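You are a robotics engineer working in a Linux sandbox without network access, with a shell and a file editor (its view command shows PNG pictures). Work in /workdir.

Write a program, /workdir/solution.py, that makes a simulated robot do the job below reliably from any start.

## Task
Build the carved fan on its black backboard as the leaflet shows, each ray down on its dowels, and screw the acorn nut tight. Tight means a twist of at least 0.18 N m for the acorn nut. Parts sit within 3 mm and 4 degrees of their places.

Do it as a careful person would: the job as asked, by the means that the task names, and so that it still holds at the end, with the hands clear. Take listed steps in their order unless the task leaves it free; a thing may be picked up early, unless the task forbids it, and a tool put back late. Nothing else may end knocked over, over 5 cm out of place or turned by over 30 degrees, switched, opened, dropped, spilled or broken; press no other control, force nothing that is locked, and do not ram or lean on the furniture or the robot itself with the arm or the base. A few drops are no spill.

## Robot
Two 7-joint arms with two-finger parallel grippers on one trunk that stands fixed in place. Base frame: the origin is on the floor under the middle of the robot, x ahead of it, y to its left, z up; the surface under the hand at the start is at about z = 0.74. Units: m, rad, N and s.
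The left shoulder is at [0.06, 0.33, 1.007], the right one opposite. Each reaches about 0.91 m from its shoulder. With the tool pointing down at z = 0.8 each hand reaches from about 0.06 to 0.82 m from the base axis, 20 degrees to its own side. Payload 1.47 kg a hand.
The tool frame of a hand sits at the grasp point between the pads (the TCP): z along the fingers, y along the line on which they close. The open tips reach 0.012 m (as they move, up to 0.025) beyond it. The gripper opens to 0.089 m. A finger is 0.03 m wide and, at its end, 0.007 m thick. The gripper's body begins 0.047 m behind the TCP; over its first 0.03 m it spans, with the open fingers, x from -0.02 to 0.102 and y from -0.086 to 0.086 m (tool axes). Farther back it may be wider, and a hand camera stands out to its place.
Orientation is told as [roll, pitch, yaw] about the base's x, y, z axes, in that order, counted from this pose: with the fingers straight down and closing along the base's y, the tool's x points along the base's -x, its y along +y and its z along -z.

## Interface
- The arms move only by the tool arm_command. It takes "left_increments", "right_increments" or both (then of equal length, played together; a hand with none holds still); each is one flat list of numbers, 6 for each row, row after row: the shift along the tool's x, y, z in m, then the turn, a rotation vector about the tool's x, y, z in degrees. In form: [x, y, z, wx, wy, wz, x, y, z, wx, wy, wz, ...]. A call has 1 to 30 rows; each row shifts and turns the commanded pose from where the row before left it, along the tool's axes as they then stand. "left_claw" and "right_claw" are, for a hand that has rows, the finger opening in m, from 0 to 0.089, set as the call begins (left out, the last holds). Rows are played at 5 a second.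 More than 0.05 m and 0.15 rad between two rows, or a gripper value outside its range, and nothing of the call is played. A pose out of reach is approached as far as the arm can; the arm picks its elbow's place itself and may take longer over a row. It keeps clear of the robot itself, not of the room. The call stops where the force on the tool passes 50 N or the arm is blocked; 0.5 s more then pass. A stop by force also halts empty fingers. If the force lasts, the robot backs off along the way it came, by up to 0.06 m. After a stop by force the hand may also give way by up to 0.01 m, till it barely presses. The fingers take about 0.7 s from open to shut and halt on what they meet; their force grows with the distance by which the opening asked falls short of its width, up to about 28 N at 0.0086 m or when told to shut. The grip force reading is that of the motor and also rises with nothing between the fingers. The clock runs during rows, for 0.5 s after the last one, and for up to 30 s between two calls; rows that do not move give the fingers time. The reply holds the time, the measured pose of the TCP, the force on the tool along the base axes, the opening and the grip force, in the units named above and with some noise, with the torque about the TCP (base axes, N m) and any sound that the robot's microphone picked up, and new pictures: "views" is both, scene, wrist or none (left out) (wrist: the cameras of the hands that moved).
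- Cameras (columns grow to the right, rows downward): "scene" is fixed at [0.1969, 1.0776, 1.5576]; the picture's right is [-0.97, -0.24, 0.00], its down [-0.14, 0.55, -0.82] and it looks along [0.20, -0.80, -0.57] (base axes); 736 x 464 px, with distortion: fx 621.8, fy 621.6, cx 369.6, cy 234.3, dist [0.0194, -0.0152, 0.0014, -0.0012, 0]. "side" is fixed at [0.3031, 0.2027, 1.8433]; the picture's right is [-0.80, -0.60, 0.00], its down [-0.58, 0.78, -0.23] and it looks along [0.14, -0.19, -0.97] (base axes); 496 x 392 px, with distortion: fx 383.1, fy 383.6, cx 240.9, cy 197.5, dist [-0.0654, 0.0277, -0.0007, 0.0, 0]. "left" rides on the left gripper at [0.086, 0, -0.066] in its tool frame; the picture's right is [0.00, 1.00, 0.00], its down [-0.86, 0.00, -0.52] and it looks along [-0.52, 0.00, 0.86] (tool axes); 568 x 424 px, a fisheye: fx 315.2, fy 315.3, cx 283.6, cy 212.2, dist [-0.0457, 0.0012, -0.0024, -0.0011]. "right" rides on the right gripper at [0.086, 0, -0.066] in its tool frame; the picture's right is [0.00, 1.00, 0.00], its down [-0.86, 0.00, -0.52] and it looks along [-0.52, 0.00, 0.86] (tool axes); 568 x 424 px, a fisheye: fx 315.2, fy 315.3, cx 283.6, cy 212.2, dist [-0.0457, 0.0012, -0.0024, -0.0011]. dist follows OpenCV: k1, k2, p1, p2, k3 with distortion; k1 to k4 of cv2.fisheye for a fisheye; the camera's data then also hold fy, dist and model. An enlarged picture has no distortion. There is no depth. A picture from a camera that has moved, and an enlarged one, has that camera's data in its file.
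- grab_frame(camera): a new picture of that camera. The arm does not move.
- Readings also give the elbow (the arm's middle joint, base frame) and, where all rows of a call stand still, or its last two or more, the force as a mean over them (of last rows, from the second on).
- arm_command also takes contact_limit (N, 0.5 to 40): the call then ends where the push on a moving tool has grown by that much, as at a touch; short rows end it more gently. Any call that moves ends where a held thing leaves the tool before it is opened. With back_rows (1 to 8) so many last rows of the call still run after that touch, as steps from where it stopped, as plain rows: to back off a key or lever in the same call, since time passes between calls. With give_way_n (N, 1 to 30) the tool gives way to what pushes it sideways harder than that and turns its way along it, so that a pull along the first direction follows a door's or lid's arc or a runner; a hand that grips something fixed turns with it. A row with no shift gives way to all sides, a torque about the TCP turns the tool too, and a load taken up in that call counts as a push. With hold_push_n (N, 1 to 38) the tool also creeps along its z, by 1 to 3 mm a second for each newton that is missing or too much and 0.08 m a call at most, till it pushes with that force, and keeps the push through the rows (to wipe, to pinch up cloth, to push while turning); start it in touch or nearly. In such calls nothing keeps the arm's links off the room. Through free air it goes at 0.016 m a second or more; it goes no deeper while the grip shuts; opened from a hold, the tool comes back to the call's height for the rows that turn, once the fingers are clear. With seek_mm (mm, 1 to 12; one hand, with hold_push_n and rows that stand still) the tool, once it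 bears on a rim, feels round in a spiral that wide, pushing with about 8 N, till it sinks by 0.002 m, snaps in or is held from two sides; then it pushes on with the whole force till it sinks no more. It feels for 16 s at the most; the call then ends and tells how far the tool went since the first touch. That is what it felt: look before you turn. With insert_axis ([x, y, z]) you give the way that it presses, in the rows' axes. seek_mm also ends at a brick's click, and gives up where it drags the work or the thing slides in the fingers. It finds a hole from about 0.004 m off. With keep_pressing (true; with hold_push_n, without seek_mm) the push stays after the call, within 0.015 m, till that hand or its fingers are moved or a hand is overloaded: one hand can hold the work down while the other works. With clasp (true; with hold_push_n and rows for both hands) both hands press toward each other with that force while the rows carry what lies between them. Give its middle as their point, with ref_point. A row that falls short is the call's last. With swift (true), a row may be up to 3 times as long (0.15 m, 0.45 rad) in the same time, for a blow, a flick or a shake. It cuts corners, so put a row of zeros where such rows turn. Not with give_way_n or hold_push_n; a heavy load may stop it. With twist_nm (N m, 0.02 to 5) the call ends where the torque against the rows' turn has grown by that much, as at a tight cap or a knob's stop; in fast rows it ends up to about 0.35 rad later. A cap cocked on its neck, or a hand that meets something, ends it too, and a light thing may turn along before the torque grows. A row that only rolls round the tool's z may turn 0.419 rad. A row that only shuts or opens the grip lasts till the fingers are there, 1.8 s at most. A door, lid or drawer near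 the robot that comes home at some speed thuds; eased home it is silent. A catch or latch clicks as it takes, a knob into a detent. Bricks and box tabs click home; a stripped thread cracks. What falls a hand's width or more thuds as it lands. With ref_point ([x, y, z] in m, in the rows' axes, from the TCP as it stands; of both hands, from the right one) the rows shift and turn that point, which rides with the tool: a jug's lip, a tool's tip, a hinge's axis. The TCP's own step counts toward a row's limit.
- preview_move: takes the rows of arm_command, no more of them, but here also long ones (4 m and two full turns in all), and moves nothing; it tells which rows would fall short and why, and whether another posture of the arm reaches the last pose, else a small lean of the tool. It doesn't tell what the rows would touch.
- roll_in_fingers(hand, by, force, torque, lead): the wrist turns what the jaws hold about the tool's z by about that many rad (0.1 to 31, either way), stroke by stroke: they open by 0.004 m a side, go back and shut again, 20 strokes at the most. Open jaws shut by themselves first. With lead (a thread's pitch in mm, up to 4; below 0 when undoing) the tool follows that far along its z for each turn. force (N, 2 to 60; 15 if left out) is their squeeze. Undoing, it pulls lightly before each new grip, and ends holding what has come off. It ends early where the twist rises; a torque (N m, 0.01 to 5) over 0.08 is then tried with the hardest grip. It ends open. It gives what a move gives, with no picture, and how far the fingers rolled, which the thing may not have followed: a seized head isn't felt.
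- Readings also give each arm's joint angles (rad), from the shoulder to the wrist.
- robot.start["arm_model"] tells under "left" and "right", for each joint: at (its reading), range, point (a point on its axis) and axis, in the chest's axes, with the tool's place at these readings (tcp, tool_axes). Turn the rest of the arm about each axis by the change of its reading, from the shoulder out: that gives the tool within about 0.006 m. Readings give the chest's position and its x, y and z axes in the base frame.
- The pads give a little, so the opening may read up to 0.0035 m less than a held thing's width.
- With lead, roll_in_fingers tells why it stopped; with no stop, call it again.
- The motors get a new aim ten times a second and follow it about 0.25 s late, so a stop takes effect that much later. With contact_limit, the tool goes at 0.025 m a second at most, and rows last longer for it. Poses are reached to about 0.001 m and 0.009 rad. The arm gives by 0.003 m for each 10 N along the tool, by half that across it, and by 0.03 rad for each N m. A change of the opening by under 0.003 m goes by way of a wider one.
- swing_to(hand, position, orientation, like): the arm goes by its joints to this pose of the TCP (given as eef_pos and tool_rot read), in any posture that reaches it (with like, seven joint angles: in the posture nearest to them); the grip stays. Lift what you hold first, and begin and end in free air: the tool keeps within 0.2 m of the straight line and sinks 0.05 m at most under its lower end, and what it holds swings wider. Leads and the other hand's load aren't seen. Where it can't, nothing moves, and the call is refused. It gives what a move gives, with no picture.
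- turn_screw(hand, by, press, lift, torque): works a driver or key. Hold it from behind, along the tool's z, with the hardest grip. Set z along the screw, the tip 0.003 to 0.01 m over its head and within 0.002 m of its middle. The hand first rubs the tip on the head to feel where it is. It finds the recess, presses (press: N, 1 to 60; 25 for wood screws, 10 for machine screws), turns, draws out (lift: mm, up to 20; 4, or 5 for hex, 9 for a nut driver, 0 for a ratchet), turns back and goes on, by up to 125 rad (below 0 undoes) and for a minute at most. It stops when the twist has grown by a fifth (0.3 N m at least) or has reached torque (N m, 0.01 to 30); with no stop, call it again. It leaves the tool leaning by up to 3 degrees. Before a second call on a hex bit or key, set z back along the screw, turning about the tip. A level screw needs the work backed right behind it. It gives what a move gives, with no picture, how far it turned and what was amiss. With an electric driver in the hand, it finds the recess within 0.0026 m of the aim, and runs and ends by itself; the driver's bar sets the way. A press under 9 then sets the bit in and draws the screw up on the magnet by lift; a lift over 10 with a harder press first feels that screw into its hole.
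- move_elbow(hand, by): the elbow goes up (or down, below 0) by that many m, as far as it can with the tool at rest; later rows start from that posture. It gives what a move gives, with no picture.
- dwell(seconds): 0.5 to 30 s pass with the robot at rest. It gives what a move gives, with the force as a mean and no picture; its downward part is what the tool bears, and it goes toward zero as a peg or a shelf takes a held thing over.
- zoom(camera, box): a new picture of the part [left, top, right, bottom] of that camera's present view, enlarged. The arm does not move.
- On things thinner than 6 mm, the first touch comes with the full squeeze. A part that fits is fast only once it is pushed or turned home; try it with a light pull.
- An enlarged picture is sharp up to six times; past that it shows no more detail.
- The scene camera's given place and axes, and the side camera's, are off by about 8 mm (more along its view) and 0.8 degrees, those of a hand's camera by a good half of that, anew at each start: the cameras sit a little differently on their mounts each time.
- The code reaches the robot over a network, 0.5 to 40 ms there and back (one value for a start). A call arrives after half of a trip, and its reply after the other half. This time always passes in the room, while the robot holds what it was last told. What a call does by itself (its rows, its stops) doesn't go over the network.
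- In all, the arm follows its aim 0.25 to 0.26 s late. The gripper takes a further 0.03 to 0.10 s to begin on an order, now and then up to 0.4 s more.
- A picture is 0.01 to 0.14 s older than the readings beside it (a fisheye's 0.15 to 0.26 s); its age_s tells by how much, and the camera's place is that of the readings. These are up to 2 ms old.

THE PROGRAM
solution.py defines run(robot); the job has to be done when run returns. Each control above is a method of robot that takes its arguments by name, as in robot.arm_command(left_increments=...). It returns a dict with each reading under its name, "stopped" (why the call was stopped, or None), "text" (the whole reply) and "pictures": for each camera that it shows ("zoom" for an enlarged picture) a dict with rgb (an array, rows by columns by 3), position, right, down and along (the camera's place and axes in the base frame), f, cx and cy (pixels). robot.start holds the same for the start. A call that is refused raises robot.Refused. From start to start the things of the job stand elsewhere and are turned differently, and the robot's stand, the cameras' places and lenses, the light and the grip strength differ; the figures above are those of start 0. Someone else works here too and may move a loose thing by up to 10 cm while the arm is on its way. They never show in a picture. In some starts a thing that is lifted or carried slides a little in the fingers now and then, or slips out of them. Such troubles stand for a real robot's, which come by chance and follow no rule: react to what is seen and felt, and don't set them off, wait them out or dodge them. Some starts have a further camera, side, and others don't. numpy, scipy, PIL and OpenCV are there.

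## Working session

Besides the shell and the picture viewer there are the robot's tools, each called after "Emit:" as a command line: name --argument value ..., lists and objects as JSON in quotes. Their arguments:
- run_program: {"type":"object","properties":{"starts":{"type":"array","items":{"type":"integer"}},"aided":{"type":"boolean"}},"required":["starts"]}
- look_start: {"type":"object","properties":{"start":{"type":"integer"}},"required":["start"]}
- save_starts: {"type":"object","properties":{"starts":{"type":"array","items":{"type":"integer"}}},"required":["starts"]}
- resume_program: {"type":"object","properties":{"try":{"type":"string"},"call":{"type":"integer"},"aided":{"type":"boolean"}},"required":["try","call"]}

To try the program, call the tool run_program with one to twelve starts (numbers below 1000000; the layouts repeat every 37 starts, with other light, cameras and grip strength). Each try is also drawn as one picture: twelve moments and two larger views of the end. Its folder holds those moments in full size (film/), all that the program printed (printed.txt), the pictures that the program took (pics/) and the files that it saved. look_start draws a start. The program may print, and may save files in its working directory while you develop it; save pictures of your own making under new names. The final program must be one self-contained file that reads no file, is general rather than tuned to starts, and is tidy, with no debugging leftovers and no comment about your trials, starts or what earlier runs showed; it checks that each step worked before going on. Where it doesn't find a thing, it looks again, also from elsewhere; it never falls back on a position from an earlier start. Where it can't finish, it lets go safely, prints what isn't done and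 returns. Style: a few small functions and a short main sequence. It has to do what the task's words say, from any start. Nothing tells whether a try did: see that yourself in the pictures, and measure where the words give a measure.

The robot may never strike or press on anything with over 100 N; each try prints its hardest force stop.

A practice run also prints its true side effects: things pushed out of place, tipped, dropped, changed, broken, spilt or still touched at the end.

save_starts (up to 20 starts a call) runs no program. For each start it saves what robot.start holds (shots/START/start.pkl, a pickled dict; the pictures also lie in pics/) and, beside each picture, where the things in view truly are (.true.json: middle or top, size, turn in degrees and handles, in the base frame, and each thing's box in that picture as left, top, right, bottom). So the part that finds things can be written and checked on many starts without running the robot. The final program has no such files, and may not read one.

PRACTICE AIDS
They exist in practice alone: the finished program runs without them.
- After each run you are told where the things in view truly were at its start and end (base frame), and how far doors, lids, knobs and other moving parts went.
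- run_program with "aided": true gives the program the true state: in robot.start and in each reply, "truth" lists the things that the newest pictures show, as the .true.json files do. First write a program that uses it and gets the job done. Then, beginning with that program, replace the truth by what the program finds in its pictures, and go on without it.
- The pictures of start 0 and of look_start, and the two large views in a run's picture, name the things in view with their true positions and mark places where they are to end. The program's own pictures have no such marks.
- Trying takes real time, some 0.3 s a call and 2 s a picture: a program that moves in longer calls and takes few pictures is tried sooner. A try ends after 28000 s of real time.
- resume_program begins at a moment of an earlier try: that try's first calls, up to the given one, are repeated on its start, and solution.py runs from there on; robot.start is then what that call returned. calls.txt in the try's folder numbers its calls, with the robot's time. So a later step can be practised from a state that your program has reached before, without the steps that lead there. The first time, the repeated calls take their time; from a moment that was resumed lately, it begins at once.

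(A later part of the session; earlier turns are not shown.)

```bash
cd /workdir && cat src/a_geometry.py src/b_vision.py
```

```text
"""Build the carved fan: thirteen rays on their dowels, the hub, then the acorn nut.

The hand cameras find everything by fitting the outlines of the known shapes to their pictures.
Poses are 4 x 4 matrices in metres. The frames of the board, the rays and the hub have their
origin at the fan's pivot, z up from the face that they meet on and x along the (middle) ray.
"""
import itertools
import time
from contextlib import suppress
from dataclasses import dataclass, replace

import cv2
import numpy as np
from scipy.optimize import linear_sum_assignment
from scipy.spatial.transform import Rotation

MM = 0.001
DEG = np.pi / 180
TABLE = 0.74


class Trouble(Exception):
    """A step that could not be done."""


# ---------------------------------------------------------------- geometry

def shift(x=0.0, y=0.0, z=0.0):
    pose = np.eye(4)
    pose[:3, 3] = x, y, z
    return pose


def turn(x=0.0, y=0.0, z=0.0):
    pose = np.eye(4)
    pose[:3, :3] = cv2.Rodrigues(np.array([x, y, z], float))[0]
    return pose


def inverse(pose):
    return np.linalg.inv(pose)


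def apply(pose, points):
    return np.asarray(points) @ pose[:3, :3].T + pose[:3, 3]


def rotation_vector(pose):
    return Rotation.from_matrix(pose[:3, :3]).as_rotvec()


def heading(vector):
    return np.arctan2(vector[1], vector[0])


def norm(vectors):
    return np.linalg.norm(vectors, axis=-1)


def lifted(pose, height):
    return shift(z=height) @ pose


def nudged(pose, change, centre):
    """The pose, shifted and turned along its own axes about one of its points."""
    return pose @ shift(*(centre + change[:3])) @ turn(*change[3:6]) @ shift(*-centre)


def ring(radius, z, x=0.0, y=0.0, corners=24):
    angle = np.arange(corners) * 2 * np.pi / corners
    return np.c_[x + radius * np.cos(angle), y + radius * np.sin(angle), np.full(corners, z)]


def slab(outline, bottom, top, rounding):
    """The corners of a convex plate with a rounded upper edge; outline(inset) gives its plan."""
    layers = [(0.9, bottom), (0, bottom + 0.9), (0, top - rounding), (0.3 * rounding, top - 0.3 * rounding),
              (rounding, top)]
    return np.vstack([np.insert(outline(inset), 2, z, axis=1) for inset, z in layers])


def half_round(length, half_width, back):
    def outline(inset):
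        angle = np.linspace(-90, 90, 49) * DEG
        arc = np.c_[(length - inset) * np.cos(angle), (half_width - inset) * np.sin(angle)]
        return np.vstack([arc, [[inset - back, half_width - inset], [inset - back, inset - half_width]]])
    return outline


def petal(end, half_width, slope):
    def outline(inset):
        angle = np.linspace(-90, 90, 9) * DEG
        half, root = half_width - inset, 36 + inset
        arc = np.c_[end - half_width + half * np.cos(angle), half * np.sin(angle)]
        side = np.array([[half_width / slope, half], [root, root * slope - inset]])
        return np.vstack([arc, side, side[::-1] * [1, -1]])
    return outline


def peg(x, y, top, length):
    return np.vstack([ring(1.8, top, x, y), ring(3, top - 1.35, x, y), ring(3, top - length, x, y)])


# ---------------------------------------------------------------- the kit (sizes in mm)

@dataclass(eq=False)
class Kind:
    name: str
    solid: np.ndarray            # corners of its convex body
    holes: np.ndarray            # middles of the holes' upper rims
    grips: np.ndarray            # where along x the fingers may take it, the best place first
    width: float                 # between the fingers there
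    level: float = 0.0           # of its underside above the board, once in place

    def __post_init__(self):
        self.upright = self      # the kind that it is when it lies the right way up
        self.rest = np.eye(4)    # the pose in which it is set down to lie that way
        self.solid, self.grips = self.solid * MM, np.array(self.grips) * MM
        self.holes = np.reshape(self.holes, (-1, 3)) * MM
        self.width, self.level = self.width * MM, self.level * MM
        self.centre = (self.solid.min(0) + self.solid.max(0)) / 2
        self.height = self.solid[:, 2].max()
        self.marks = self.holes if len(self.holes) else np.zeros((1, 3))


def lower_ray(name, end):
    grips = [x for x in (126, 134, 118, 142, 150) if x < end - 12]
    return Kind(name, slab(petal(end, 14, 0.122), 0, 14, 1.6), [[70, 0, 13.85], [end - 22, 0, 12]], grips, 28)


def upper_ray(name, end):
    grips = [x for x in (117, 124, 110, 132, 140) if x < end - 11]
    return Kind(name, slab(petal(end, 17.1, 0.1494), 0, 14, 1.6), [[64, 0, 13.7], [end / 2 + 26, 0, 12]], grips, 34, 14)


def upset(ray, roll, holes, width, tipping):
    """A ray that has rolled over. Let go with the given tipping, it falls onto another face."""
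    def grounded(pose):
        body = apply(pose, ray.solid)
        return shift(0, -body[:, 1].mean(), -body[:, 2].min()) @ pose
    rolled = grounded(turn(x=roll * DEG))
    kind = Kind(ray.name, apply(rolled, ray.solid) / MM, holes, ray.grips / MM, width)
    kind.upright, kind.rest = ray, grounded(tipping) @ inverse(rolled)
    return kind


SHORTEST, SHORT = lower_ray("shortest walnut ray", 150), lower_ray("short walnut ray", 164)
LONG, LONGEST = lower_ray("long walnut ray", 178), lower_ray("longest walnut ray", 192)
SHORT_LIME, LONG_LIME = upper_ray("short lime ray", 136), upper_ray("long lime ray", 164)
CHERRY = upper_ray("middle cherry ray", 150)
HUB = Kind("hub", slab(half_round(49, 49, 5), 0, 13, 2),
           [[6, -23, 13], [6, 23, 13], [20, 0, 13]], [22], 54, 28)
NUT_PROFILE = [(12.75, 0), (13.65, 11.3), (13.75, 18.2), (12.45, 22.4), (9.3, 27.3), (4.8, 30.8), (1, 32.5)]
NUT = Kind("acorn nut", np.vstack([ring(*level) for level in NUT_PROFILE]), [], [0], 27.6, 41)
RAYS = [SHORTEST, SHORT, LONG, LONGEST, SHORT_LIME, CHERRY, LONG_LIME]
PLATES = RAYS + [HUB]
ON_EDGE = {ray: upset(ray, 90, [], 14, turn(x=50 * DEG)) for ray in RAYS}
FACE_DOWN = {ray: upset(ray, 180, [[x, 0, 14] for x in ray.holes[:, 0] / MM], ray.width / MM,
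                        shift(36 * MM) @ turn(y=-77 * DEG) @ shift(-36 * MM)) for ray in RAYS}
HOLE_RADIUS = 3.5 * MM
STUD, STUD_TOP = 20 * MM, 47.7 * MM
THREAD_PITCH = 1.0               # mm
BOARD_THICKNESS = 20 * MM
BOARD_PLATE = slab(half_round(202.7, 157.7, 19.8), -20, 0, 2.5) * MM
BOARD_CENTRE = np.array([80, 0, 0]) * MM
BOSS = slab(half_round(32, 32, 5), 0, 27, 1) * MM


@dataclass(eq=False)
class Slot:
    kind: Kind
    angle: float = 0.0
    filled: bool = False

    def __post_init__(self):
        self.pose = turn(z=self.angle * DEG) @ shift(STUD * (self.kind is NUT), 0, self.kind.level)

    def pegs(self):
        """The dowels that stand in this place, as convex bodies in the board's frame."""
        if self.kind is NUT:
            return [peg(STUD / MM, 0, STUD_TOP / MM, 7) * MM]
        tops = (9, 9) if self.kind is HUB else (9, 11.5)
        return [apply(self.pose, peg(*hole[:2] / MM, top, 7) * MM) for hole, top in zip(self.kind.holes, tops)]

    def offset(self, board, pose):
        """How far a part at some pose is beside this place, and how far above it."""
        off = apply(inverse(board @ self.pose) @ pose, self.kind.marks) - self.kind.marks
        return norm(off[:, :2]).max(), off[:, 2].max()


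def leaflet():
    """The places to fill, step by step."""
    def mirrored(*pairs):
        return [Slot(kind, side * angle) for kind, angle in pairs for side in (1, -1)]
    return [mirrored((SHORTEST, 78), (SHORT, 52)),
            mirrored((LONG, 26)) + [Slot(LONGEST)],
            mirrored((SHORT_LIME, 65), (CHERRY, 39), (LONG_LIME, 13)),
            [Slot(HUB)],
            [Slot(NUT)]]


# ---------------------------------------------------------------- pictures

def tip_depth(opening):
    """How far the fingertips reach beyond the tool point."""
    return np.interp(opening, [0.03, 0.045, 0.055, 0.07, 0.089], [0.025, 0.024, 0.022, 0.0187, 0.0125])


def finger_bodies(opening):
    """Convex bodies round the fingers and their links, in the tool's frame."""
    half, tip = opening / 2, tip_depth(opening)
    pad = itertools.product((-0.0155, 0.0155), (half - 0.0003, half + 0.009), (tip + 0.0005, tip - 0.04))
    link = [*itertools.product((-0.016, 0.016), (half + 0.002, half + 0.013), [tip - 0.012]),
            *itertools.product((-0.021, 0.021), (half + 0.002, half + 0.026), [tip - 0.036]),
            *itertools.product((-0.021, 0.021), (0.012, half + 0.042), [-0.047])]
    return [np.array(body) * [1, side, 1] for body in (list(pad), link) for side in (1, -1)]


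class View:
    """A picture of a hand camera, free of distortion."""

    def __init__(self, picture, arm):
        self.arm, self.opening = arm, arm.opening
        self.rgb, self.f = picture["rgb"], picture["f"]
        self.centre = np.array([picture["cx"], picture["cy"] - 0.4])
        self.stated = camera_pose(picture)
        self.tool = self.stated @ inverse(arm.stated_mount)
        self.blind = np.zeros(self.rgb.shape[:2], np.uint8)
        if "dist" in picture:
            self.straighten(picture)
        self.rgb = self.rgb.astype(np.float32)
        for body in finger_bodies(self.opening):
            self.paint(self.blind, apply(inverse(arm.mount), body), 1)
        self.blind[:2], self.blind[-2:], self.blind[:, :2], self.blind[:, -2:] = 1, 1, 1, 1

    def straighten(self, picture):
        lens = np.array([[self.f, 0, picture["cx"]], [0, picture["fy"], picture["cy"]], [0, 0, 1]])
        size = int(2.9 * self.f), int(1.8 * self.f)
        self.centre = np.array(size) / 2
        maps = cv2.fisheye.initUndistortRectifyMap(lens, np.array(picture["dist"]), np.eye(3), self.matrix(),
                                                   size, cv2.CV_32FC1)
        self.blind = cv2.remap(self.blind, *maps, cv2.INTER_NEAREST, borderValue=1)
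        self.blind[np.hypot(maps[0] - picture["cx"], maps[1] - picture["cy"]) > 0.95 * self.f] = 1
        self.rgb = cv2.remap(self.rgb, *maps, cv2.INTER_CUBIC)

    @property
    def pose(self):
        return self.tool @ self.arm.mount

    def matrix(self):
        return np.array([[self.f, 0, self.centre[0]], [0, self.f, self.centre[1]], [0, 0, 1]])

    def pixels(self, seen):
        """Pixels of points that are given in the camera's frame."""
        return seen[..., :2] / np.maximum(seen[..., 2:], 0.01) * self.f + self.centre

    def paint(self, canvas, seen, value):
        hull = cv2.convexHull(np.round(self.pixels(seen)).astype(np.int32))
        cv2.fillConvexPoly(canvas, hull, float(value))

    def plan(self, corner, size, pixel, z):
        """The picture laid onto a level plane: its colours, and where they can be trusted."""
        grid = np.array([[pixel, 0, corner[0]], [0, pixel, corner[1]], [0, 0, z], [0, 0, 1]])
        warp = self.matrix() @ inverse(self.pose)[:3] @ grid
        rgb = cv2.warpPerspective(self.rgb, warp, size, flags=cv2.WARP_INVERSE_MAP | cv2.INTER_LINEAR)
        blind = cv2.warpPerspective(self.blind, warp, size, flags=cv2.WARP_INVERSE_MAP | cv2.INTER_NEAREST,
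                                    borderValue=1)
        columns, rows = np.meshgrid(np.arange(size[0]), np.arange(size[1]))
        ahead = warp[2, 0] * columns + warp[2, 1] * rows + warp[2, 2] > 0.02
        return rgb, (blind == 0) & ahead


def camera_pose(picture):
    pose = shift(*picture["position"])
    pose[:3, :3] = Rotation.from_matrix(np.c_[picture["right"], picture["down"], picture["along"]]).as_matrix()
    return pose


def disc(size):
    return cv2.getStructuringElement(cv2.MORPH_ELLIPSE, (size, size))


def sample(image, pixels, outside=0):
    """The image's values at a table of pixels."""
    pixels = np.atleast_3d(pixels).astype(np.float32)
    mode = cv2.INTER_LINEAR if image.ndim == 3 else cv2.INTER_NEAREST
    return cv2.remap(image, pixels[..., 0], pixels[..., 1], mode, borderValue=outside)


# ---------------------------------------------------------------- fitting outlines to pictures

@dataclass
class Edge:
    """A closed outline of a model: that of a convex body, or the rim of a hole."""
    corners: np.ndarray
    contrast: int = 0            # 1: lighter inside, -1: darker inside, 0: either
    weight: float = 1.0
    spacing: float = 2 * MM      # of the places where it is sought
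    span: float = 1.0            # how far from its place it may be sought
    hole: bool = False
    cover: float = 0.0           # it is hidden by bodies that stand higher than this
    floor: float = -1.0          # below this height the body goes on and shows no edge


@dataclass
class Fit:
    change: np.ndarray
    outline: float               # share of the visible outlines that the pictures bear out
    holes: float                 # the same for the holes' rims
    count: int                   # places where an edge was found
    misfit: float                # a score for how far the holes' rims lie beside those in the pictures
    pose: np.ndarray = None

    @property
    def merit(self):
        return self.outline + self.holes

    @property
    def good(self):
        return self.outline > 0.5 and self.holes > 0.5 and self.count > 25


def part_edges(kind, pose=np.eye(4), weight=1.0):
    top = apply(pose, kind.solid)[:, 2].max()
    rims = [Edge(apply(pose, ring(HOLE_RADIUS, z, x, y)), -1, weight, 0.9 * MM, 4 * MM, True, top)
            for x, y, z in kind.holes]
    spacing = (1 if kind is NUT else 2) * MM
    return [Edge(apply(pose, kind.solid), 0, weight, spacing, cover=top)] + rims


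def board_edges(slots):
    """The board's outline, the dowels that are still bare and the parts that are on it."""
    edges = [Edge(BOARD_PLATE, -1, 0.5, 5 * MM), Edge(BOSS, 1, 0.6, span=3 * MM, cover=BOSS[:, 2].max())]
    for slot in slots:
        if slot.filled:
            edges += part_edges(slot.kind, slot.pose, 0.4)[:1]
        else:
            on_boss = slot.kind in (HUB, NUT)
            edges += [Edge(body, 1 - on_boss, 1 - 0.4 * on_boss, 1.2 * MM, 3 * MM,
                           cover=body[:, 2].max(), floor=body[:, 2].min() + MM) for body in slot.pegs()]
    return edges


def outline_points(edge, view, to_camera):
    """Model points along an edge's silhouette, and the silhouette's outward normals in the picture."""
    seen = apply(to_camera, edge.corners)
    pixels = view.pixels(seen)
    hull = cv2.convexHull(pixels.astype(np.float32), returnPoints=False).ravel()
    hull = np.r_[hull, hull[0]]
    sides = np.diff(pixels[hull], axis=0)
    lengths = norm(sides) + 1e-9
    ends = np.r_[0, np.cumsum(lengths)]
    step = max(1.5, edge.spacing * view.f / norm(seen.mean(0)), ends[-1] / 400)
    along = np.arange(step / 2, ends[-1], step)
    side = np.searchsorted(ends, along) - 1
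    share = (along - ends[side]) / lengths[side]
    near, far = seen[hull[side], 2], seen[hull[side + 1], 2]
    share = (share * near / (share * near + (1 - share) * far))[:, None]
    points = edge.corners[hull[side]] * (1 - share) + edge.corners[hull[side + 1]] * share
    return points, np.c_[sides[side, 1], -sides[side, 0]] / lengths[side, None]


def visible_points(edges, view, to_camera, span, hidden_by):
    """One row for each place where an edge should show: point, normal, contrast, weight, hole."""
    heights = np.zeros_like(view.blind)
    for edge in sorted((edge for edge in edges if not edge.hole), key=lambda edge: edge.cover):
        view.paint(heights, apply(to_camera, edge.corners), edge.cover / MM)
    for body in hidden_by:
        view.paint(heights, apply(inverse(view.pose), body), 255)
    heights = cv2.dilate(np.maximum(heights, 255 * view.blind), np.ones((5, 5)))
    rows = []
    for edge in edges:
        if edge.span >= span:
            points, normals = outline_points(edge, view, to_camera)
            marks = np.tile([edge.contrast, edge.weight, edge.hole, edge.cover], (len(points), 1))
            rows.append(np.c_[points, normals, marks][points[:, 2] > edge.floor])
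    rows = np.vstack(rows)
    seen = apply(to_camera, rows[:, :3])
    shown = sample(heights, view.pixels(seen)[None], 255)[0] <= rows[:, 8] / MM + 1
    return rows[shown & (seen[:, 2] > 0.03), :8]


def nearest_edges(view, pixels, normals, contrast, spans):
    """How far along each normal the best edge lies (in pixels), and whether there is one."""
    reach = np.ceil(spans.max()) + 2
    offsets = np.arange(-reach, reach + 0.1, 0.5)
    lines = pixels[:, None] + offsets[:, None] * normals[:, None]
    aside = normals[:, None, ::-1] * [0.7, -0.7]
    colours = (sample(view.rgb, lines + aside) + sample(view.rgb, lines - aside)) / 2
    slope, offsets = colours[:, 2:] - colours[:, :-2], offsets[1:-1]
    strength = norm(slope) / np.sqrt(3)
    strength[contrast[:, None] * slope.sum(2) > 0] = 0
    strength[sample(view.blind, lines[:, 1:-1], 1) > 0] = 0
    relative = strength / np.sqrt(colours[:, 1:-1].mean(2) + 10)
    peak = (strength >= np.roll(strength, 1, 1)) & (strength >= np.roll(strength, -1, 1))
    distance = abs(offsets) / spans[:, None]
    merit = np.sqrt(relative) * np.exp(-0.7 * distance ** 2) * peak * (distance <= 1) * (relative > 0.3)
    best, each = merit.argmax(1), np.arange(len(pixels))
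    crest = np.clip(strength - 0.6 * strength[each, best, None], 0, None)
    crest *= abs(offsets - offsets[best, None]) < 1.6
    return crest @ offsets / (crest.sum(1) + 1e-9), merit[each, best] > 0


def match_edges(edges, view, to_camera, span, hidden_by):
    """The visible model points, each with its edge in the picture and the size of a pixel there."""
    rows = visible_points(edges, view, to_camera, span, hidden_by)
    if len(rows) == 0:
        return rows, np.zeros((0, 2)), np.zeros(0), np.zeros(0, bool)
    seen = apply(to_camera, rows[:, :3])
    pixels, pixel = view.pixels(seen), seen[:, 2] / view.f
    offsets, found = nearest_edges(view, pixels, rows[:, 3:5], rows[:, 5], np.maximum(span / pixel, 1.6))
    return rows, pixels + offsets[:, None] * rows[:, 3:5], pixel, found


def fit_edges(edges, views, to_camera, spread, spans, hidden_by=()):
    """The change that lays a model best on the pictures' edges.

    to_camera(change, view) places the model, spread is the likely size of each entry of the
    change and spans (mm) are the ever smaller distances over which edges are sought.
    """
    change, spread = np.zeros(len(spread)), np.asarray(spread, float)
    for span in np.array(spans) * MM:
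        matches = [match_edges(edges, view, to_camera(change, view), span, hidden_by) for view in views]
        rows, _, pixel, found = (np.concatenate(column) for column in zip(*matches))

        def misses(trial):
            return np.concatenate([((view.pixels(apply(to_camera(trial, view), row[:, :3])) - goal)
                                    * row[:, 3:5]).sum(1) * size
                                   for view, (row, goal, size, _) in zip(views, matches)])

        noise = np.maximum(span / 4, 0.4 * pixel)
        slopes = np.array([misses(change + 1e-5 * axis) for axis in np.eye(len(change))])
        slopes = (slopes - misses(change)).T / 1e-5 * spread
        for _ in range(4):
            miss = misses(change)
            weights = found * rows[:, 6] / (noise ** 2 + miss ** 2) / 6
            normal = slopes.T @ (slopes * weights[:, None]) + np.eye(len(change))
            change = change - spread * np.linalg.solve(normal, slopes.T @ (weights * miss) + change / spread)
    miss, hole = abs(misses(change)) + ~found, rows[:, 7] > 0
    hit, misfit = miss < np.maximum(0.5 * MM, pixel), np.minimum(miss[hole] / MM, 0.8).sum() / max(hole.sum(), 1)
    shares = [hit[chosen].mean() if chosen.sum() > 8 else default for chosen, default in ((~hole, 0), (hole, 1))]
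    return Fit(change, *shares, int(hit.sum()), misfit)


def fit_pose(edges, views, pose, centre, spread, spans, hidden_by=()):
    """A model's pose in the room, refined from a guess; spread holds three mm and three degrees."""
    def to_camera(change, view):
        return inverse(view.pose) @ nudged(pose, change, centre)
    fit = fit_edges(edges, views, to_camera, np.multiply(spread, [MM] * 3 + [DEG] * 3), spans, hidden_by)
    fit.pose = nudged(pose, fit.change, centre)
    return fit


def find_board(views):
    """The rough pose of the dark half-round that shows best in any of the pictures."""
    pixel, half, best = 4 * MM, 36, (0.0, None)
    rim = half_round(0.203, 0.158, 0.02)
    for view in views:
        corner = view.pose[:2, 3] - 0.6
        rgb, seen = view.plan(corner, (300, 300), pixel, TABLE + BOARD_THICKNESS)
        if not seen.any():
            continue
        light = np.log(rgb.mean(2) + 10)
        dark = np.clip((np.percentile(light[seen], 80) - light - 0.65) / 0.3, -1, 1) * seen
        for angle in np.arange(0, 360, 5) * DEG:
            pose = turn(z=angle) @ shift(*-BOARD_CENTRE)
            pattern = np.zeros((2 * half + 21, 2 * half + 21), np.float32)
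            for inset, value in ((-0.014, -1), (-0.002, 0), (0.002, 1), (0.012, 0.15)):
                corners = apply(pose, np.insert(rim(inset), 2, 0, axis=1))[:, :2] / pixel + half + 10
                cv2.fillConvexPoly(pattern, np.round(corners).astype(np.int32), value)
            score = cv2.filter2D(dark.astype(np.float32), -1, pattern / abs(pattern).sum(),
                                 borderType=cv2.BORDER_CONSTANT)
            _, peak, _, place = cv2.minMaxLoc(score)
            if peak > best[0]:
                best = peak, shift(*(corner + np.array(place) * pixel), TABLE + BOARD_THICKNESS) @ pose
    return best
```

```bash
cd /workdir && cat src/b_vision2.py src/c_arm.py
```

```text
@dataclass(eq=False)
class Part:
    kind: Kind
    pose: np.ndarray
    merit: float = 0.0           # how well it was seen

    @property
    def likelihood(self):
        """An outline alone counts for less than one with holes."""
        return self.merit if len(self.kind.holes) else self.merit - 0.45

    @property
    def place(self):
        return apply(self.pose, self.kind.centre)

    @property
    def body(self):
        return apply(self.pose, self.kind.solid)


def peaks(image, least, apart):
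    """Where an image has local maxima, the highest first."""
    rows, columns = np.nonzero((image > least) & (image == cv2.dilate(image, np.ones((apart, apart)))))
    return np.c_[columns, rows][np.argsort(-image[rows, columns])]


def rim_probes(kind):
    """Places just inside and just outside a part's plan."""
    corners = cv2.convexHull(kind.solid[:, :2].astype(np.float32))[:, 0]
    corners = np.vstack([corners, corners[0]])
    ends = np.r_[0, np.cumsum(norm(np.diff(corners, axis=0)))]
    x, y = (np.interp(np.arange(40) / 40 * ends[-1], ends, column) for column in corners.T)
    outward = np.c_[np.roll(y, -1) - np.roll(y, 1), np.roll(x, 1) - np.roll(x, -1), 0 * x]
    return np.c_[x, y, 0 * x] + np.multiply.outer([-3 * MM, 7 * MM], outward / norm(outward)[:, None])


def plate_guesses(rgb, seen):
    """Rays and hubs that pairs of holes suggest in a plan of 1 mm a pixel."""
    light = cv2.GaussianBlur(np.log(rgb.mean(2) + 20), None, 1.3)
    around = cv2.erode(light, cv2.circle(np.zeros((11, 11), np.uint8), (5, 5), 5, 1))
    spots = np.insert(peaks(cv2.blur(around - light, (3, 3)) * seen, 0.02, 7)[:80] * MM, 2, 0, axis=1)
    colours, guesses = np.log(cv2.blur(rgb, (3, 3)) + 10), []
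    for kind in PLATES:
        (first, second), probes = kind.holes[:2] * [1, 1, 0], rim_probes(kind)
        misfit = abs(norm(spots[:, None] - spots) - norm(second - first))
        for a, b in zip(*np.nonzero(misfit < 0.03 * norm(second - first) + 3.5 * MM)):
            angle = heading(spots[b] - spots[a]) - heading(second - first)
            pose = shift(*(spots[a] + spots[b]) / 2) @ turn(z=angle) @ shift(*-(first + second) / 2)
            inside, outside = sample(colours, apply(pose, probes)[..., :2] / MM)
            wood = np.median(inside, 0)
            merit = (norm(inside - wood) < 0.5).mean() * np.minimum(norm(outside - wood) / 0.2, 1).mean()
            if merit > 0.35 and wood[0] > wood[2] + 0.05:
                guesses.append(Part(kind, pose, merit - 20 * misfit[a, b]))
    return sorted(guesses, key=lambda part: -part.merit)[:50]


def nut_guesses(rgb, seen):
    """Nuts that round red spots suggest in such a plan."""
    red = cv2.GaussianBlur(np.log((rgb[..., 0] + 5) / (rgb[..., 1] + 5)), None, 2.0)
    inside = cv2.erode(red, disc(15))
    ring_kernel = cv2.circle(np.zeros((53, 53), np.float32), (26, 26), 25, 1)
    contrast = cv2.blur(inside, (7, 7)) - cv2.filter2D(red, -1, ring_kernel / ring_kernel.sum())
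    return [Part(NUT, shift(*spot * MM)) for spot in peaks(contrast * seen, 0.15, 21)[:8]]


def edge_guesses(rgb, seen, kind):
    """Rays on edge that narrow rectangles suggest in such a plan."""
    colours = cv2.GaussianBlur(np.log(cv2.resize(rgb, None, None, 0.5, 0.5, cv2.INTER_AREA) + 20), None, 0.7)
    lines = ((cv2.Sobel(colours, -1, 1, 0) + 1j * cv2.Sobel(colours, -1, 0, 1)) ** 2).sum(2)
    lines *= cv2.erode(np.uint8(seen), disc(9))[::2, ::2] / (abs(lines) + 0.15)
    half, angles, scores = np.ptp(kind.solid, axis=0) / 2, np.arange(0, 180, 3) * DEG, []
    for angle in angles:
        corners = apply(turn(z=angle), half * [[1, 1, 0], [1, -1, 0], [-1, -1, 0], [-1, 1, 0]])[:, :2] / (2 * MM) + 45
        sides = np.int32(np.stack([corners, np.roll(corners, -1, 0)], 1).round())
        pattern = cv2.polylines(np.zeros((91, 91), np.float32), sides[::2], False, 1.5, 2)
        pattern = cv2.polylines(pattern, sides[1::2], False, -1)
        scores.append(cv2.filter2D(np.float32((lines * np.exp(-2j * angle)).real), -1, pattern / abs(pattern).sum()))
    return [Part(kind, shift(2 * x * MM, 2 * y * MM, -0.007) @ turn(z=angles[np.argmax(scores, 0)[y, x]] + flip)
                 @ shift(*-kind.centre[:2]))
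            for x, y in peaks(np.max(scores, 0), 0.45, 7)[:6] for flip in (0, np.pi)]


def fit_part(part, views, spread=(6, 6, 5, 10, 6, 8), spans=(6, 4, 2.5, 1.5, 1, 0.6)):
    return fit_pose(part_edges(part.kind), views, part.pose, part.kind.centre, spread, spans)


def postures(part):
    """The ways in which a part may rest: flat, tipped by an edge under it or, for the nut, on its side."""
    if part.kind is NUT:
        lying = [turn(z=angle * DEG) @ turn(y=88 * DEG) for angle in range(0, 360, 20)]
        return [part] + [Part(NUT, shift(*part.place) @ way @ shift(*-NUT.centre)) for way in [np.eye(4)] + lying]
    tips = [np.r_[0, 0, 0, roll * DEG, 0, 0] for roll in (0, 22, -22, 44, -44)]
    top = part.kind.centre + [0, 0, part.kind.height / 2]
    return [Part(part.kind, nudged(part.pose, tip, top)) for tip in tips]


def best_posture(part, views, enough=2.0, **options):
    """The fit of that posture which the pictures bear out best."""
    fits = []
    for posture in postures(part):
        fits.append(fit_part(posture, views, **options))
        if not 0.9 < fits[0].merit < enough:
            break
    return max(fits, key=lambda fit: fit.merit)


def turned_up(part, views):
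    """The kind of a part by the face that is on top: a ray's outer hole begins deeper on the carved one."""
    if part.kind is ON_EDGE.get(part.kind.upright) or part.kind.upright not in RAYS:
        return part.kind
    kinds = part.kind.upright, FACE_DOWN[part.kind.upright]
    up, down = (fit_part(Part(kind, part.pose), views, spans=(2.5, 1.5, 1, 0.6)).misfit for kind in kinds)
    log("  face %.2f" % (down / up))  #D
    return kinds[int(down < 0.9 * up)]


def overlap(first, second, share=0.3):
    """Whether two bodies, seen from above, have more than a share of the smaller one in common."""
    plans = [cv2.convexHull((body[:, :2] / MM).astype(np.float32)) for body in (first, second)]
    return cv2.intersectConvexConvex(*plans)[0] > share * min(map(cv2.contourArea, plans))


def distinct(parts):
    """The parts, without those that lie where a likelier one does."""
    kept = []
    for part in sorted(parts, key=lambda part: -part.likelihood):
        if not any(overlap(part.body, other.body) for other in kept):
            kept.append(part)
    return kept


def find_parts(view, middle, kinds, expected, heights, credible):
    """The parts of some kinds that a picture shows round a point, at about some heights over the table."""
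    corner, guesses, found = middle[:2] - 0.25, list(expected), []
    for height in heights:
        plan = view.plan(corner, (500, 500), MM, TABLE + height + 0.014)
        on_edge = [guess for kind in ON_EDGE.values() if kind in kinds for guess in edge_guesses(*plan, kind)]
        guesses += [Part(guess.kind, shift(*corner, TABLE + height) @ guess.pose)
                    for guess in plate_guesses(*plan) + nut_guesses(*plan) + on_edge if guess.kind in kinds]
    for guess in guesses:
        if not any(other.likelihood > 1.85 and overlap(guess.body, other.body) for other in found):
            fit = best_posture(guess, [view], 1.85, spans=(6, 4, 2.5, 1.5, 1))
            part = Part(guess.kind, fit.pose, fit.merit)
            if fit.good and credible(part):
                found.append(part)
    return distinct(found)


# ---------------------------------------------------------------- the arms

FINGERS_DOWN = turn(y=np.pi)
WRIST_REACH = 0.636              # from the shoulder to the wrist, with the elbow still a little bent
MOST_LEAN = 54 * DEG
CARRY_HEIGHT = TABLE + 0.12
OPEN = 0.089
SETTLING = 0.4                   # seconds till a picture shows the arm at rest


class Arm:
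    """One arm with its gripper and camera. It keeps track of the pose that it was last told."""

    def __init__(self, robot, side):
        self.robot, self.side, self.reading = robot, side, robot.start
        self.outward = 1 if side == "left" else -1
        chest = np.eye(4)
        chest[:3, :3], chest[:3, 3] = np.transpose(robot.start["chest axes"]), robot.start["chest position"]
        self.shoulder = apply(chest, robot.start["arm_model"][side]["point"][1])
        self.aim = self.pose
        self.load = None             # the part in the fingers, with its pose in the tool's frame
        self.lens = robot.start["pictures"][side]
        self.mount = self.stated_mount = inverse(self.pose) @ camera_pose(self.lens)

    def read(self, name):
        return self.reading[f"{self.side}_{name}"]

    @property
    def pose(self):
        pose = shift(*self.read("eef_pos"))
        pose[:3, :3] = Rotation.from_euler("xyz", self.read("tool_rot")).as_matrix()
        return pose @ FINGERS_DOWN

    @property
    def opening(self):
        return self.read("width")

    @property
    def joints(self):
        return self.read("joint angles")

    @property
    def holding(self):
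        return self.load is not None and abs(self.opening - self.load.kind.width) < 4 * MM

    def load_bodies(self):
        return [apply(self.pose, self.load.body)] if self.load else []

    def posed(self, point, lean, swivel):
        """A tool pose. It leans (outward, leftward) and swivels as seen from the shoulder;
        at a swivel of pi the camera is on the far side, at 0 the last joint meets its stop."""
        bearing = turn(z=heading(point - self.shoulder))
        return shift(*point) @ bearing @ turn(lean[1], -lean[0], 0) @ turn(z=swivel) @ FINGERS_DOWN

    def stance(self, pose):
        """The lean and the swivel of a tool pose."""
        local = turn(z=-heading(pose[:3, 3] - self.shoulder)) @ pose
        lean = local[:2, 2] / np.sinc(np.arccos(np.clip(-local[2, 2], -1, 1)) / np.pi)
        upright = turn(-lean[1], lean[0], 0) @ local
        return lean, heading(-upright[:2, 0]) % (2 * np.pi)

    def strain(self, poses):
        """A cost for each tool pose, which grows toward the arm's limits and is infinite beyond them."""
        ahead, along, reach = poses[..., :3, 0], poses[..., :3, 2], poses[..., :3, 3] - self.shoulder
        flange = reach - 0.247 * along
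        stretch = np.hypot((flange * along).sum(-1), norm(np.cross(flange, along)) - 0.076)
        facing = ahead[..., :2] + along[..., :2] * ahead[..., 2:] / (1.0001 - along[..., 2:])
        distance = norm(reach[..., :2])
        twist = np.arccos(np.clip((facing * reach[..., :2]).sum(-1) / distance, -1, 1)) / DEG
        sideways = np.cross(reach, along)[..., 2] / distance
        cost = (np.maximum(stretch - 0.61, 0) * 40 + np.maximum(0.27 - stretch, 0) * 10
                + np.maximum(twist - 100, 0) / 40 + sideways ** 2)
        within = (0.18 < stretch) & (stretch < WRIST_REACH) & (distance > 0.22)
        return np.where(within & (twist < 145) & (along[..., 2] < -np.cos(MOST_LEAN)), cost, np.inf)

    def column_strain(self, poses):
        """The same for tool poses that are reached from above."""
        return np.maximum(self.strain(poses), self.strain(lifted(poses, 0.08)))

    def play(self, path, opening=None, **options):
        """Run through tool poses, one a row. Tells why the call stopped, if it did."""
        for first in range(0, len(path), 30):
            poses = [self.aim] + path[first:first + 30]
            steps = [inverse(a) @ b for a, b in zip(poses, poses[1:])]
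            rows = np.concatenate([np.r_[step[:3, 3], rotation_vector(step) / DEG] for step in steps])
            options[f"{self.side}_increments"] = rows.tolist()
            if opening is not None:
                options[f"{self.side}_claw"] = float(opening)
            self.reading = self.robot.arm_command(**options)
            self.aim = self.pose if self.reading["stopped"] else poses[-1]
            if self.reading["stopped"]:
                return self.reading["stopped"]
        return None

    def glide(self, goals, step, **options):
        """Go in straight lines from where the tool really is, by so many metres a row."""
        self.aim = self.pose
        ends = [self.aim, *goals]
        return self.play([pose for a, b in zip(ends, ends[1:]) for pose in line(a, b, step, b is goals[-1])], **options)

    def rise(self):
        self.play(line(self.aim, raised(self.aim), 0.02) if self.aim[2, 3] < CARRY_HEIGHT - MM else [])

    def travel(self, goal, **options):
        """Go up, across and down, turning the hand the way round that its last joint allows."""
        lean, swivel = self.stance(self.aim)
        joint = np.pi + self.outward * self.joints[6]
        swivel += 2 * np.pi * np.round((joint - swivel) / (2 * np.pi))
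        first = np.r_[raised(self.aim)[:3, 3], lean, swivel]
        last = np.r_[raised(goal)[:3, 3], *self.stance(goal)]
        if self.load:
            first[2] = max(first[2], last[2])

        def at(share):
            state = first + share * (last - first)
            return self.posed(state[:3], state[3:5], state[5])

        probes = [at(share) for share in np.linspace(0, 1, 21)]
        rows = 20 * max(norm(rotation_vector(inverse(a) @ b)) for a, b in zip(probes, probes[1:])) / 0.14
        rows = max(rows, norm(last[:3] - first[:3]) / 0.045)
        path = line(self.aim, at(0), 0.02) + [at(share) for share in shares(rows, True)]
        stopped = self.play(path + line(at(1), goal, 0.015, True), **options)
        if not stopped and gap(self.pose, goal) > 8 * MM:
            log("short of", self.side, goal[:3, 3], self.pose[:3, 3], gap(self.pose, goal), self.joints)  #D
            self.aim = self.pose
            return "the arm fell short"
        return stopped

    def squeeze(self, opening):
        self.play([self.aim], opening)

    def roll(self, by, twist):
        """Screw what stands between the fingers down by so many rad. Tells whether the twist was reached."""
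        self.reading = self.robot.roll_in_fingers(hand=self.side, by=by, lead=THREAD_PITCH, torque=twist)
        self.aim = self.pose
        return "torque asked" in (self.reading["stopped"] or "")

    def look(self):
        time.sleep(SETTLING)
        return View(self.robot.grab_frame(camera=self.side)["pictures"][self.side], self)

    def zoom(self, points):
        """An enlarged picture round some points of the room."""
        seen = apply(inverse(self.pose @ self.mount), points)
        off_axis = np.arctan2(norm(seen[:, :2]), seen[:, 2])
        pixels = seen[:, :2] * (self.lens["f"] * off_axis / (norm(seen[:, :2]) + 1e-9))[:, None]
        limit = np.array(self.lens["rgb"].shape[1::-1]) * [0.36, 0.45]
        low, high = np.clip(pixels.min(0) - 12, -limit, limit - 60), np.clip(pixels.max(0) + 12, 60 - limit, limit)
        box = np.r_[low, high] + [self.lens["cx"], self.lens["cy"]] * 2
        time.sleep(SETTLING)
        return View(self.robot.zoom(camera=self.side, box=box.round().tolist())["pictures"]["zoom"], self)

    def viewpoint(self, target, distance, swivel, slant, across):
        """The easiest tool pose from which the camera sees a point clear of the fingers, at about
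        this swivel and with about this slant along some level axes; None if there is none."""
        sight = self.mount[:3, :3] @ [0, -np.sin(12 * DEG), np.cos(12 * DEG)]
        options = []
        for change, outward, aside in itertools.product((0, -30, 30, -60, 60), range(-20, 51, 10), range(-30, 31, 15)):
            pose = self.posed(target, np.array([outward, aside]) * DEG, swivel + change * DEG)
            pose = pose @ shift(*-(self.mount[:3, 3] + distance * sight))
            seen_at = np.arcsin(norm(across @ pose[:3, :3] @ sight))
            if pose[2, 3] > CARRY_HEIGHT - 0.01:
                cost = abs(seen_at - slant) / DEG / 7 + abs(change) / 30 + np.hypot(outward, aside) / 60
                options.append((cost + self.strain(pose), pose))
        cost, pose = min(options, key=lambda option: option[0], default=(np.inf, None))
        return pose if cost < np.inf else None

    def park(self):
        """Wait on the arm's own side, well above the work."""
        point = self.shoulder + [0.31, 0.13 * self.outward, 0.0]
        if norm(self.aim[:3, 3] - point) > 0.02:
            self.travel(self.posed(point, (0, 0), np.clip(self.stance(self.aim)[1], 120 * DEG, 240 * DEG)))

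    def unwind(self):
        """Swing back to the plain posture if the elbow has wandered toward the joints' stops."""
        if abs(self.joints[2]) > 0.75 and not self.load:
            self.park()
            like = [-self.outward * heading(self.pose[:3, 3] - self.shoulder), self.joints[1], 0, self.joints[3],
                    0, self.joints[5], self.outward * (self.stance(self.pose)[1] - np.pi)]
            with suppress(self.robot.Refused):
                self.reading = self.robot.swing_to(hand=self.side, position=self.read("eef_pos"),
                                                   orientation=self.read("tool_rot"), like=np.array(like).tolist())
            self.aim = self.pose


def shares(rows, ease):
    """How much of a way is done after each row; eased, the last rows grow short."""
    rows = max(1, int(np.ceil(rows)))
    return [row / rows for row in range(1, rows)] + [1 - rest / rows for rest in (0.4, 0.1) if ease] + [1.0]


def line(first, last, step, ease=False):
    """The poses on the straight way between two, at most so many metres apart."""
    way, rotation = last[:3, 3] - first[:3, 3], rotation_vector(inverse(first) @ last)
    rows = max(norm(way) / step, norm(rotation) / min(0.14, 10 * step))
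    return [shift(*way * share) @ first @ turn(*rotation * share) for share in shares(rows, ease) if rows > 1e-3]


def raised(pose):
    return lifted(pose, max(CARRY_HEIGHT - pose[2, 3], 0))


def gap(first, last):
    """How far two poses are apart; a turn counts as the way that it makes at 5 cm."""
    return norm(first[:3, 3] - last[:3, 3]) + 0.05 * norm(rotation_vector(inverse(first) @ last))
```

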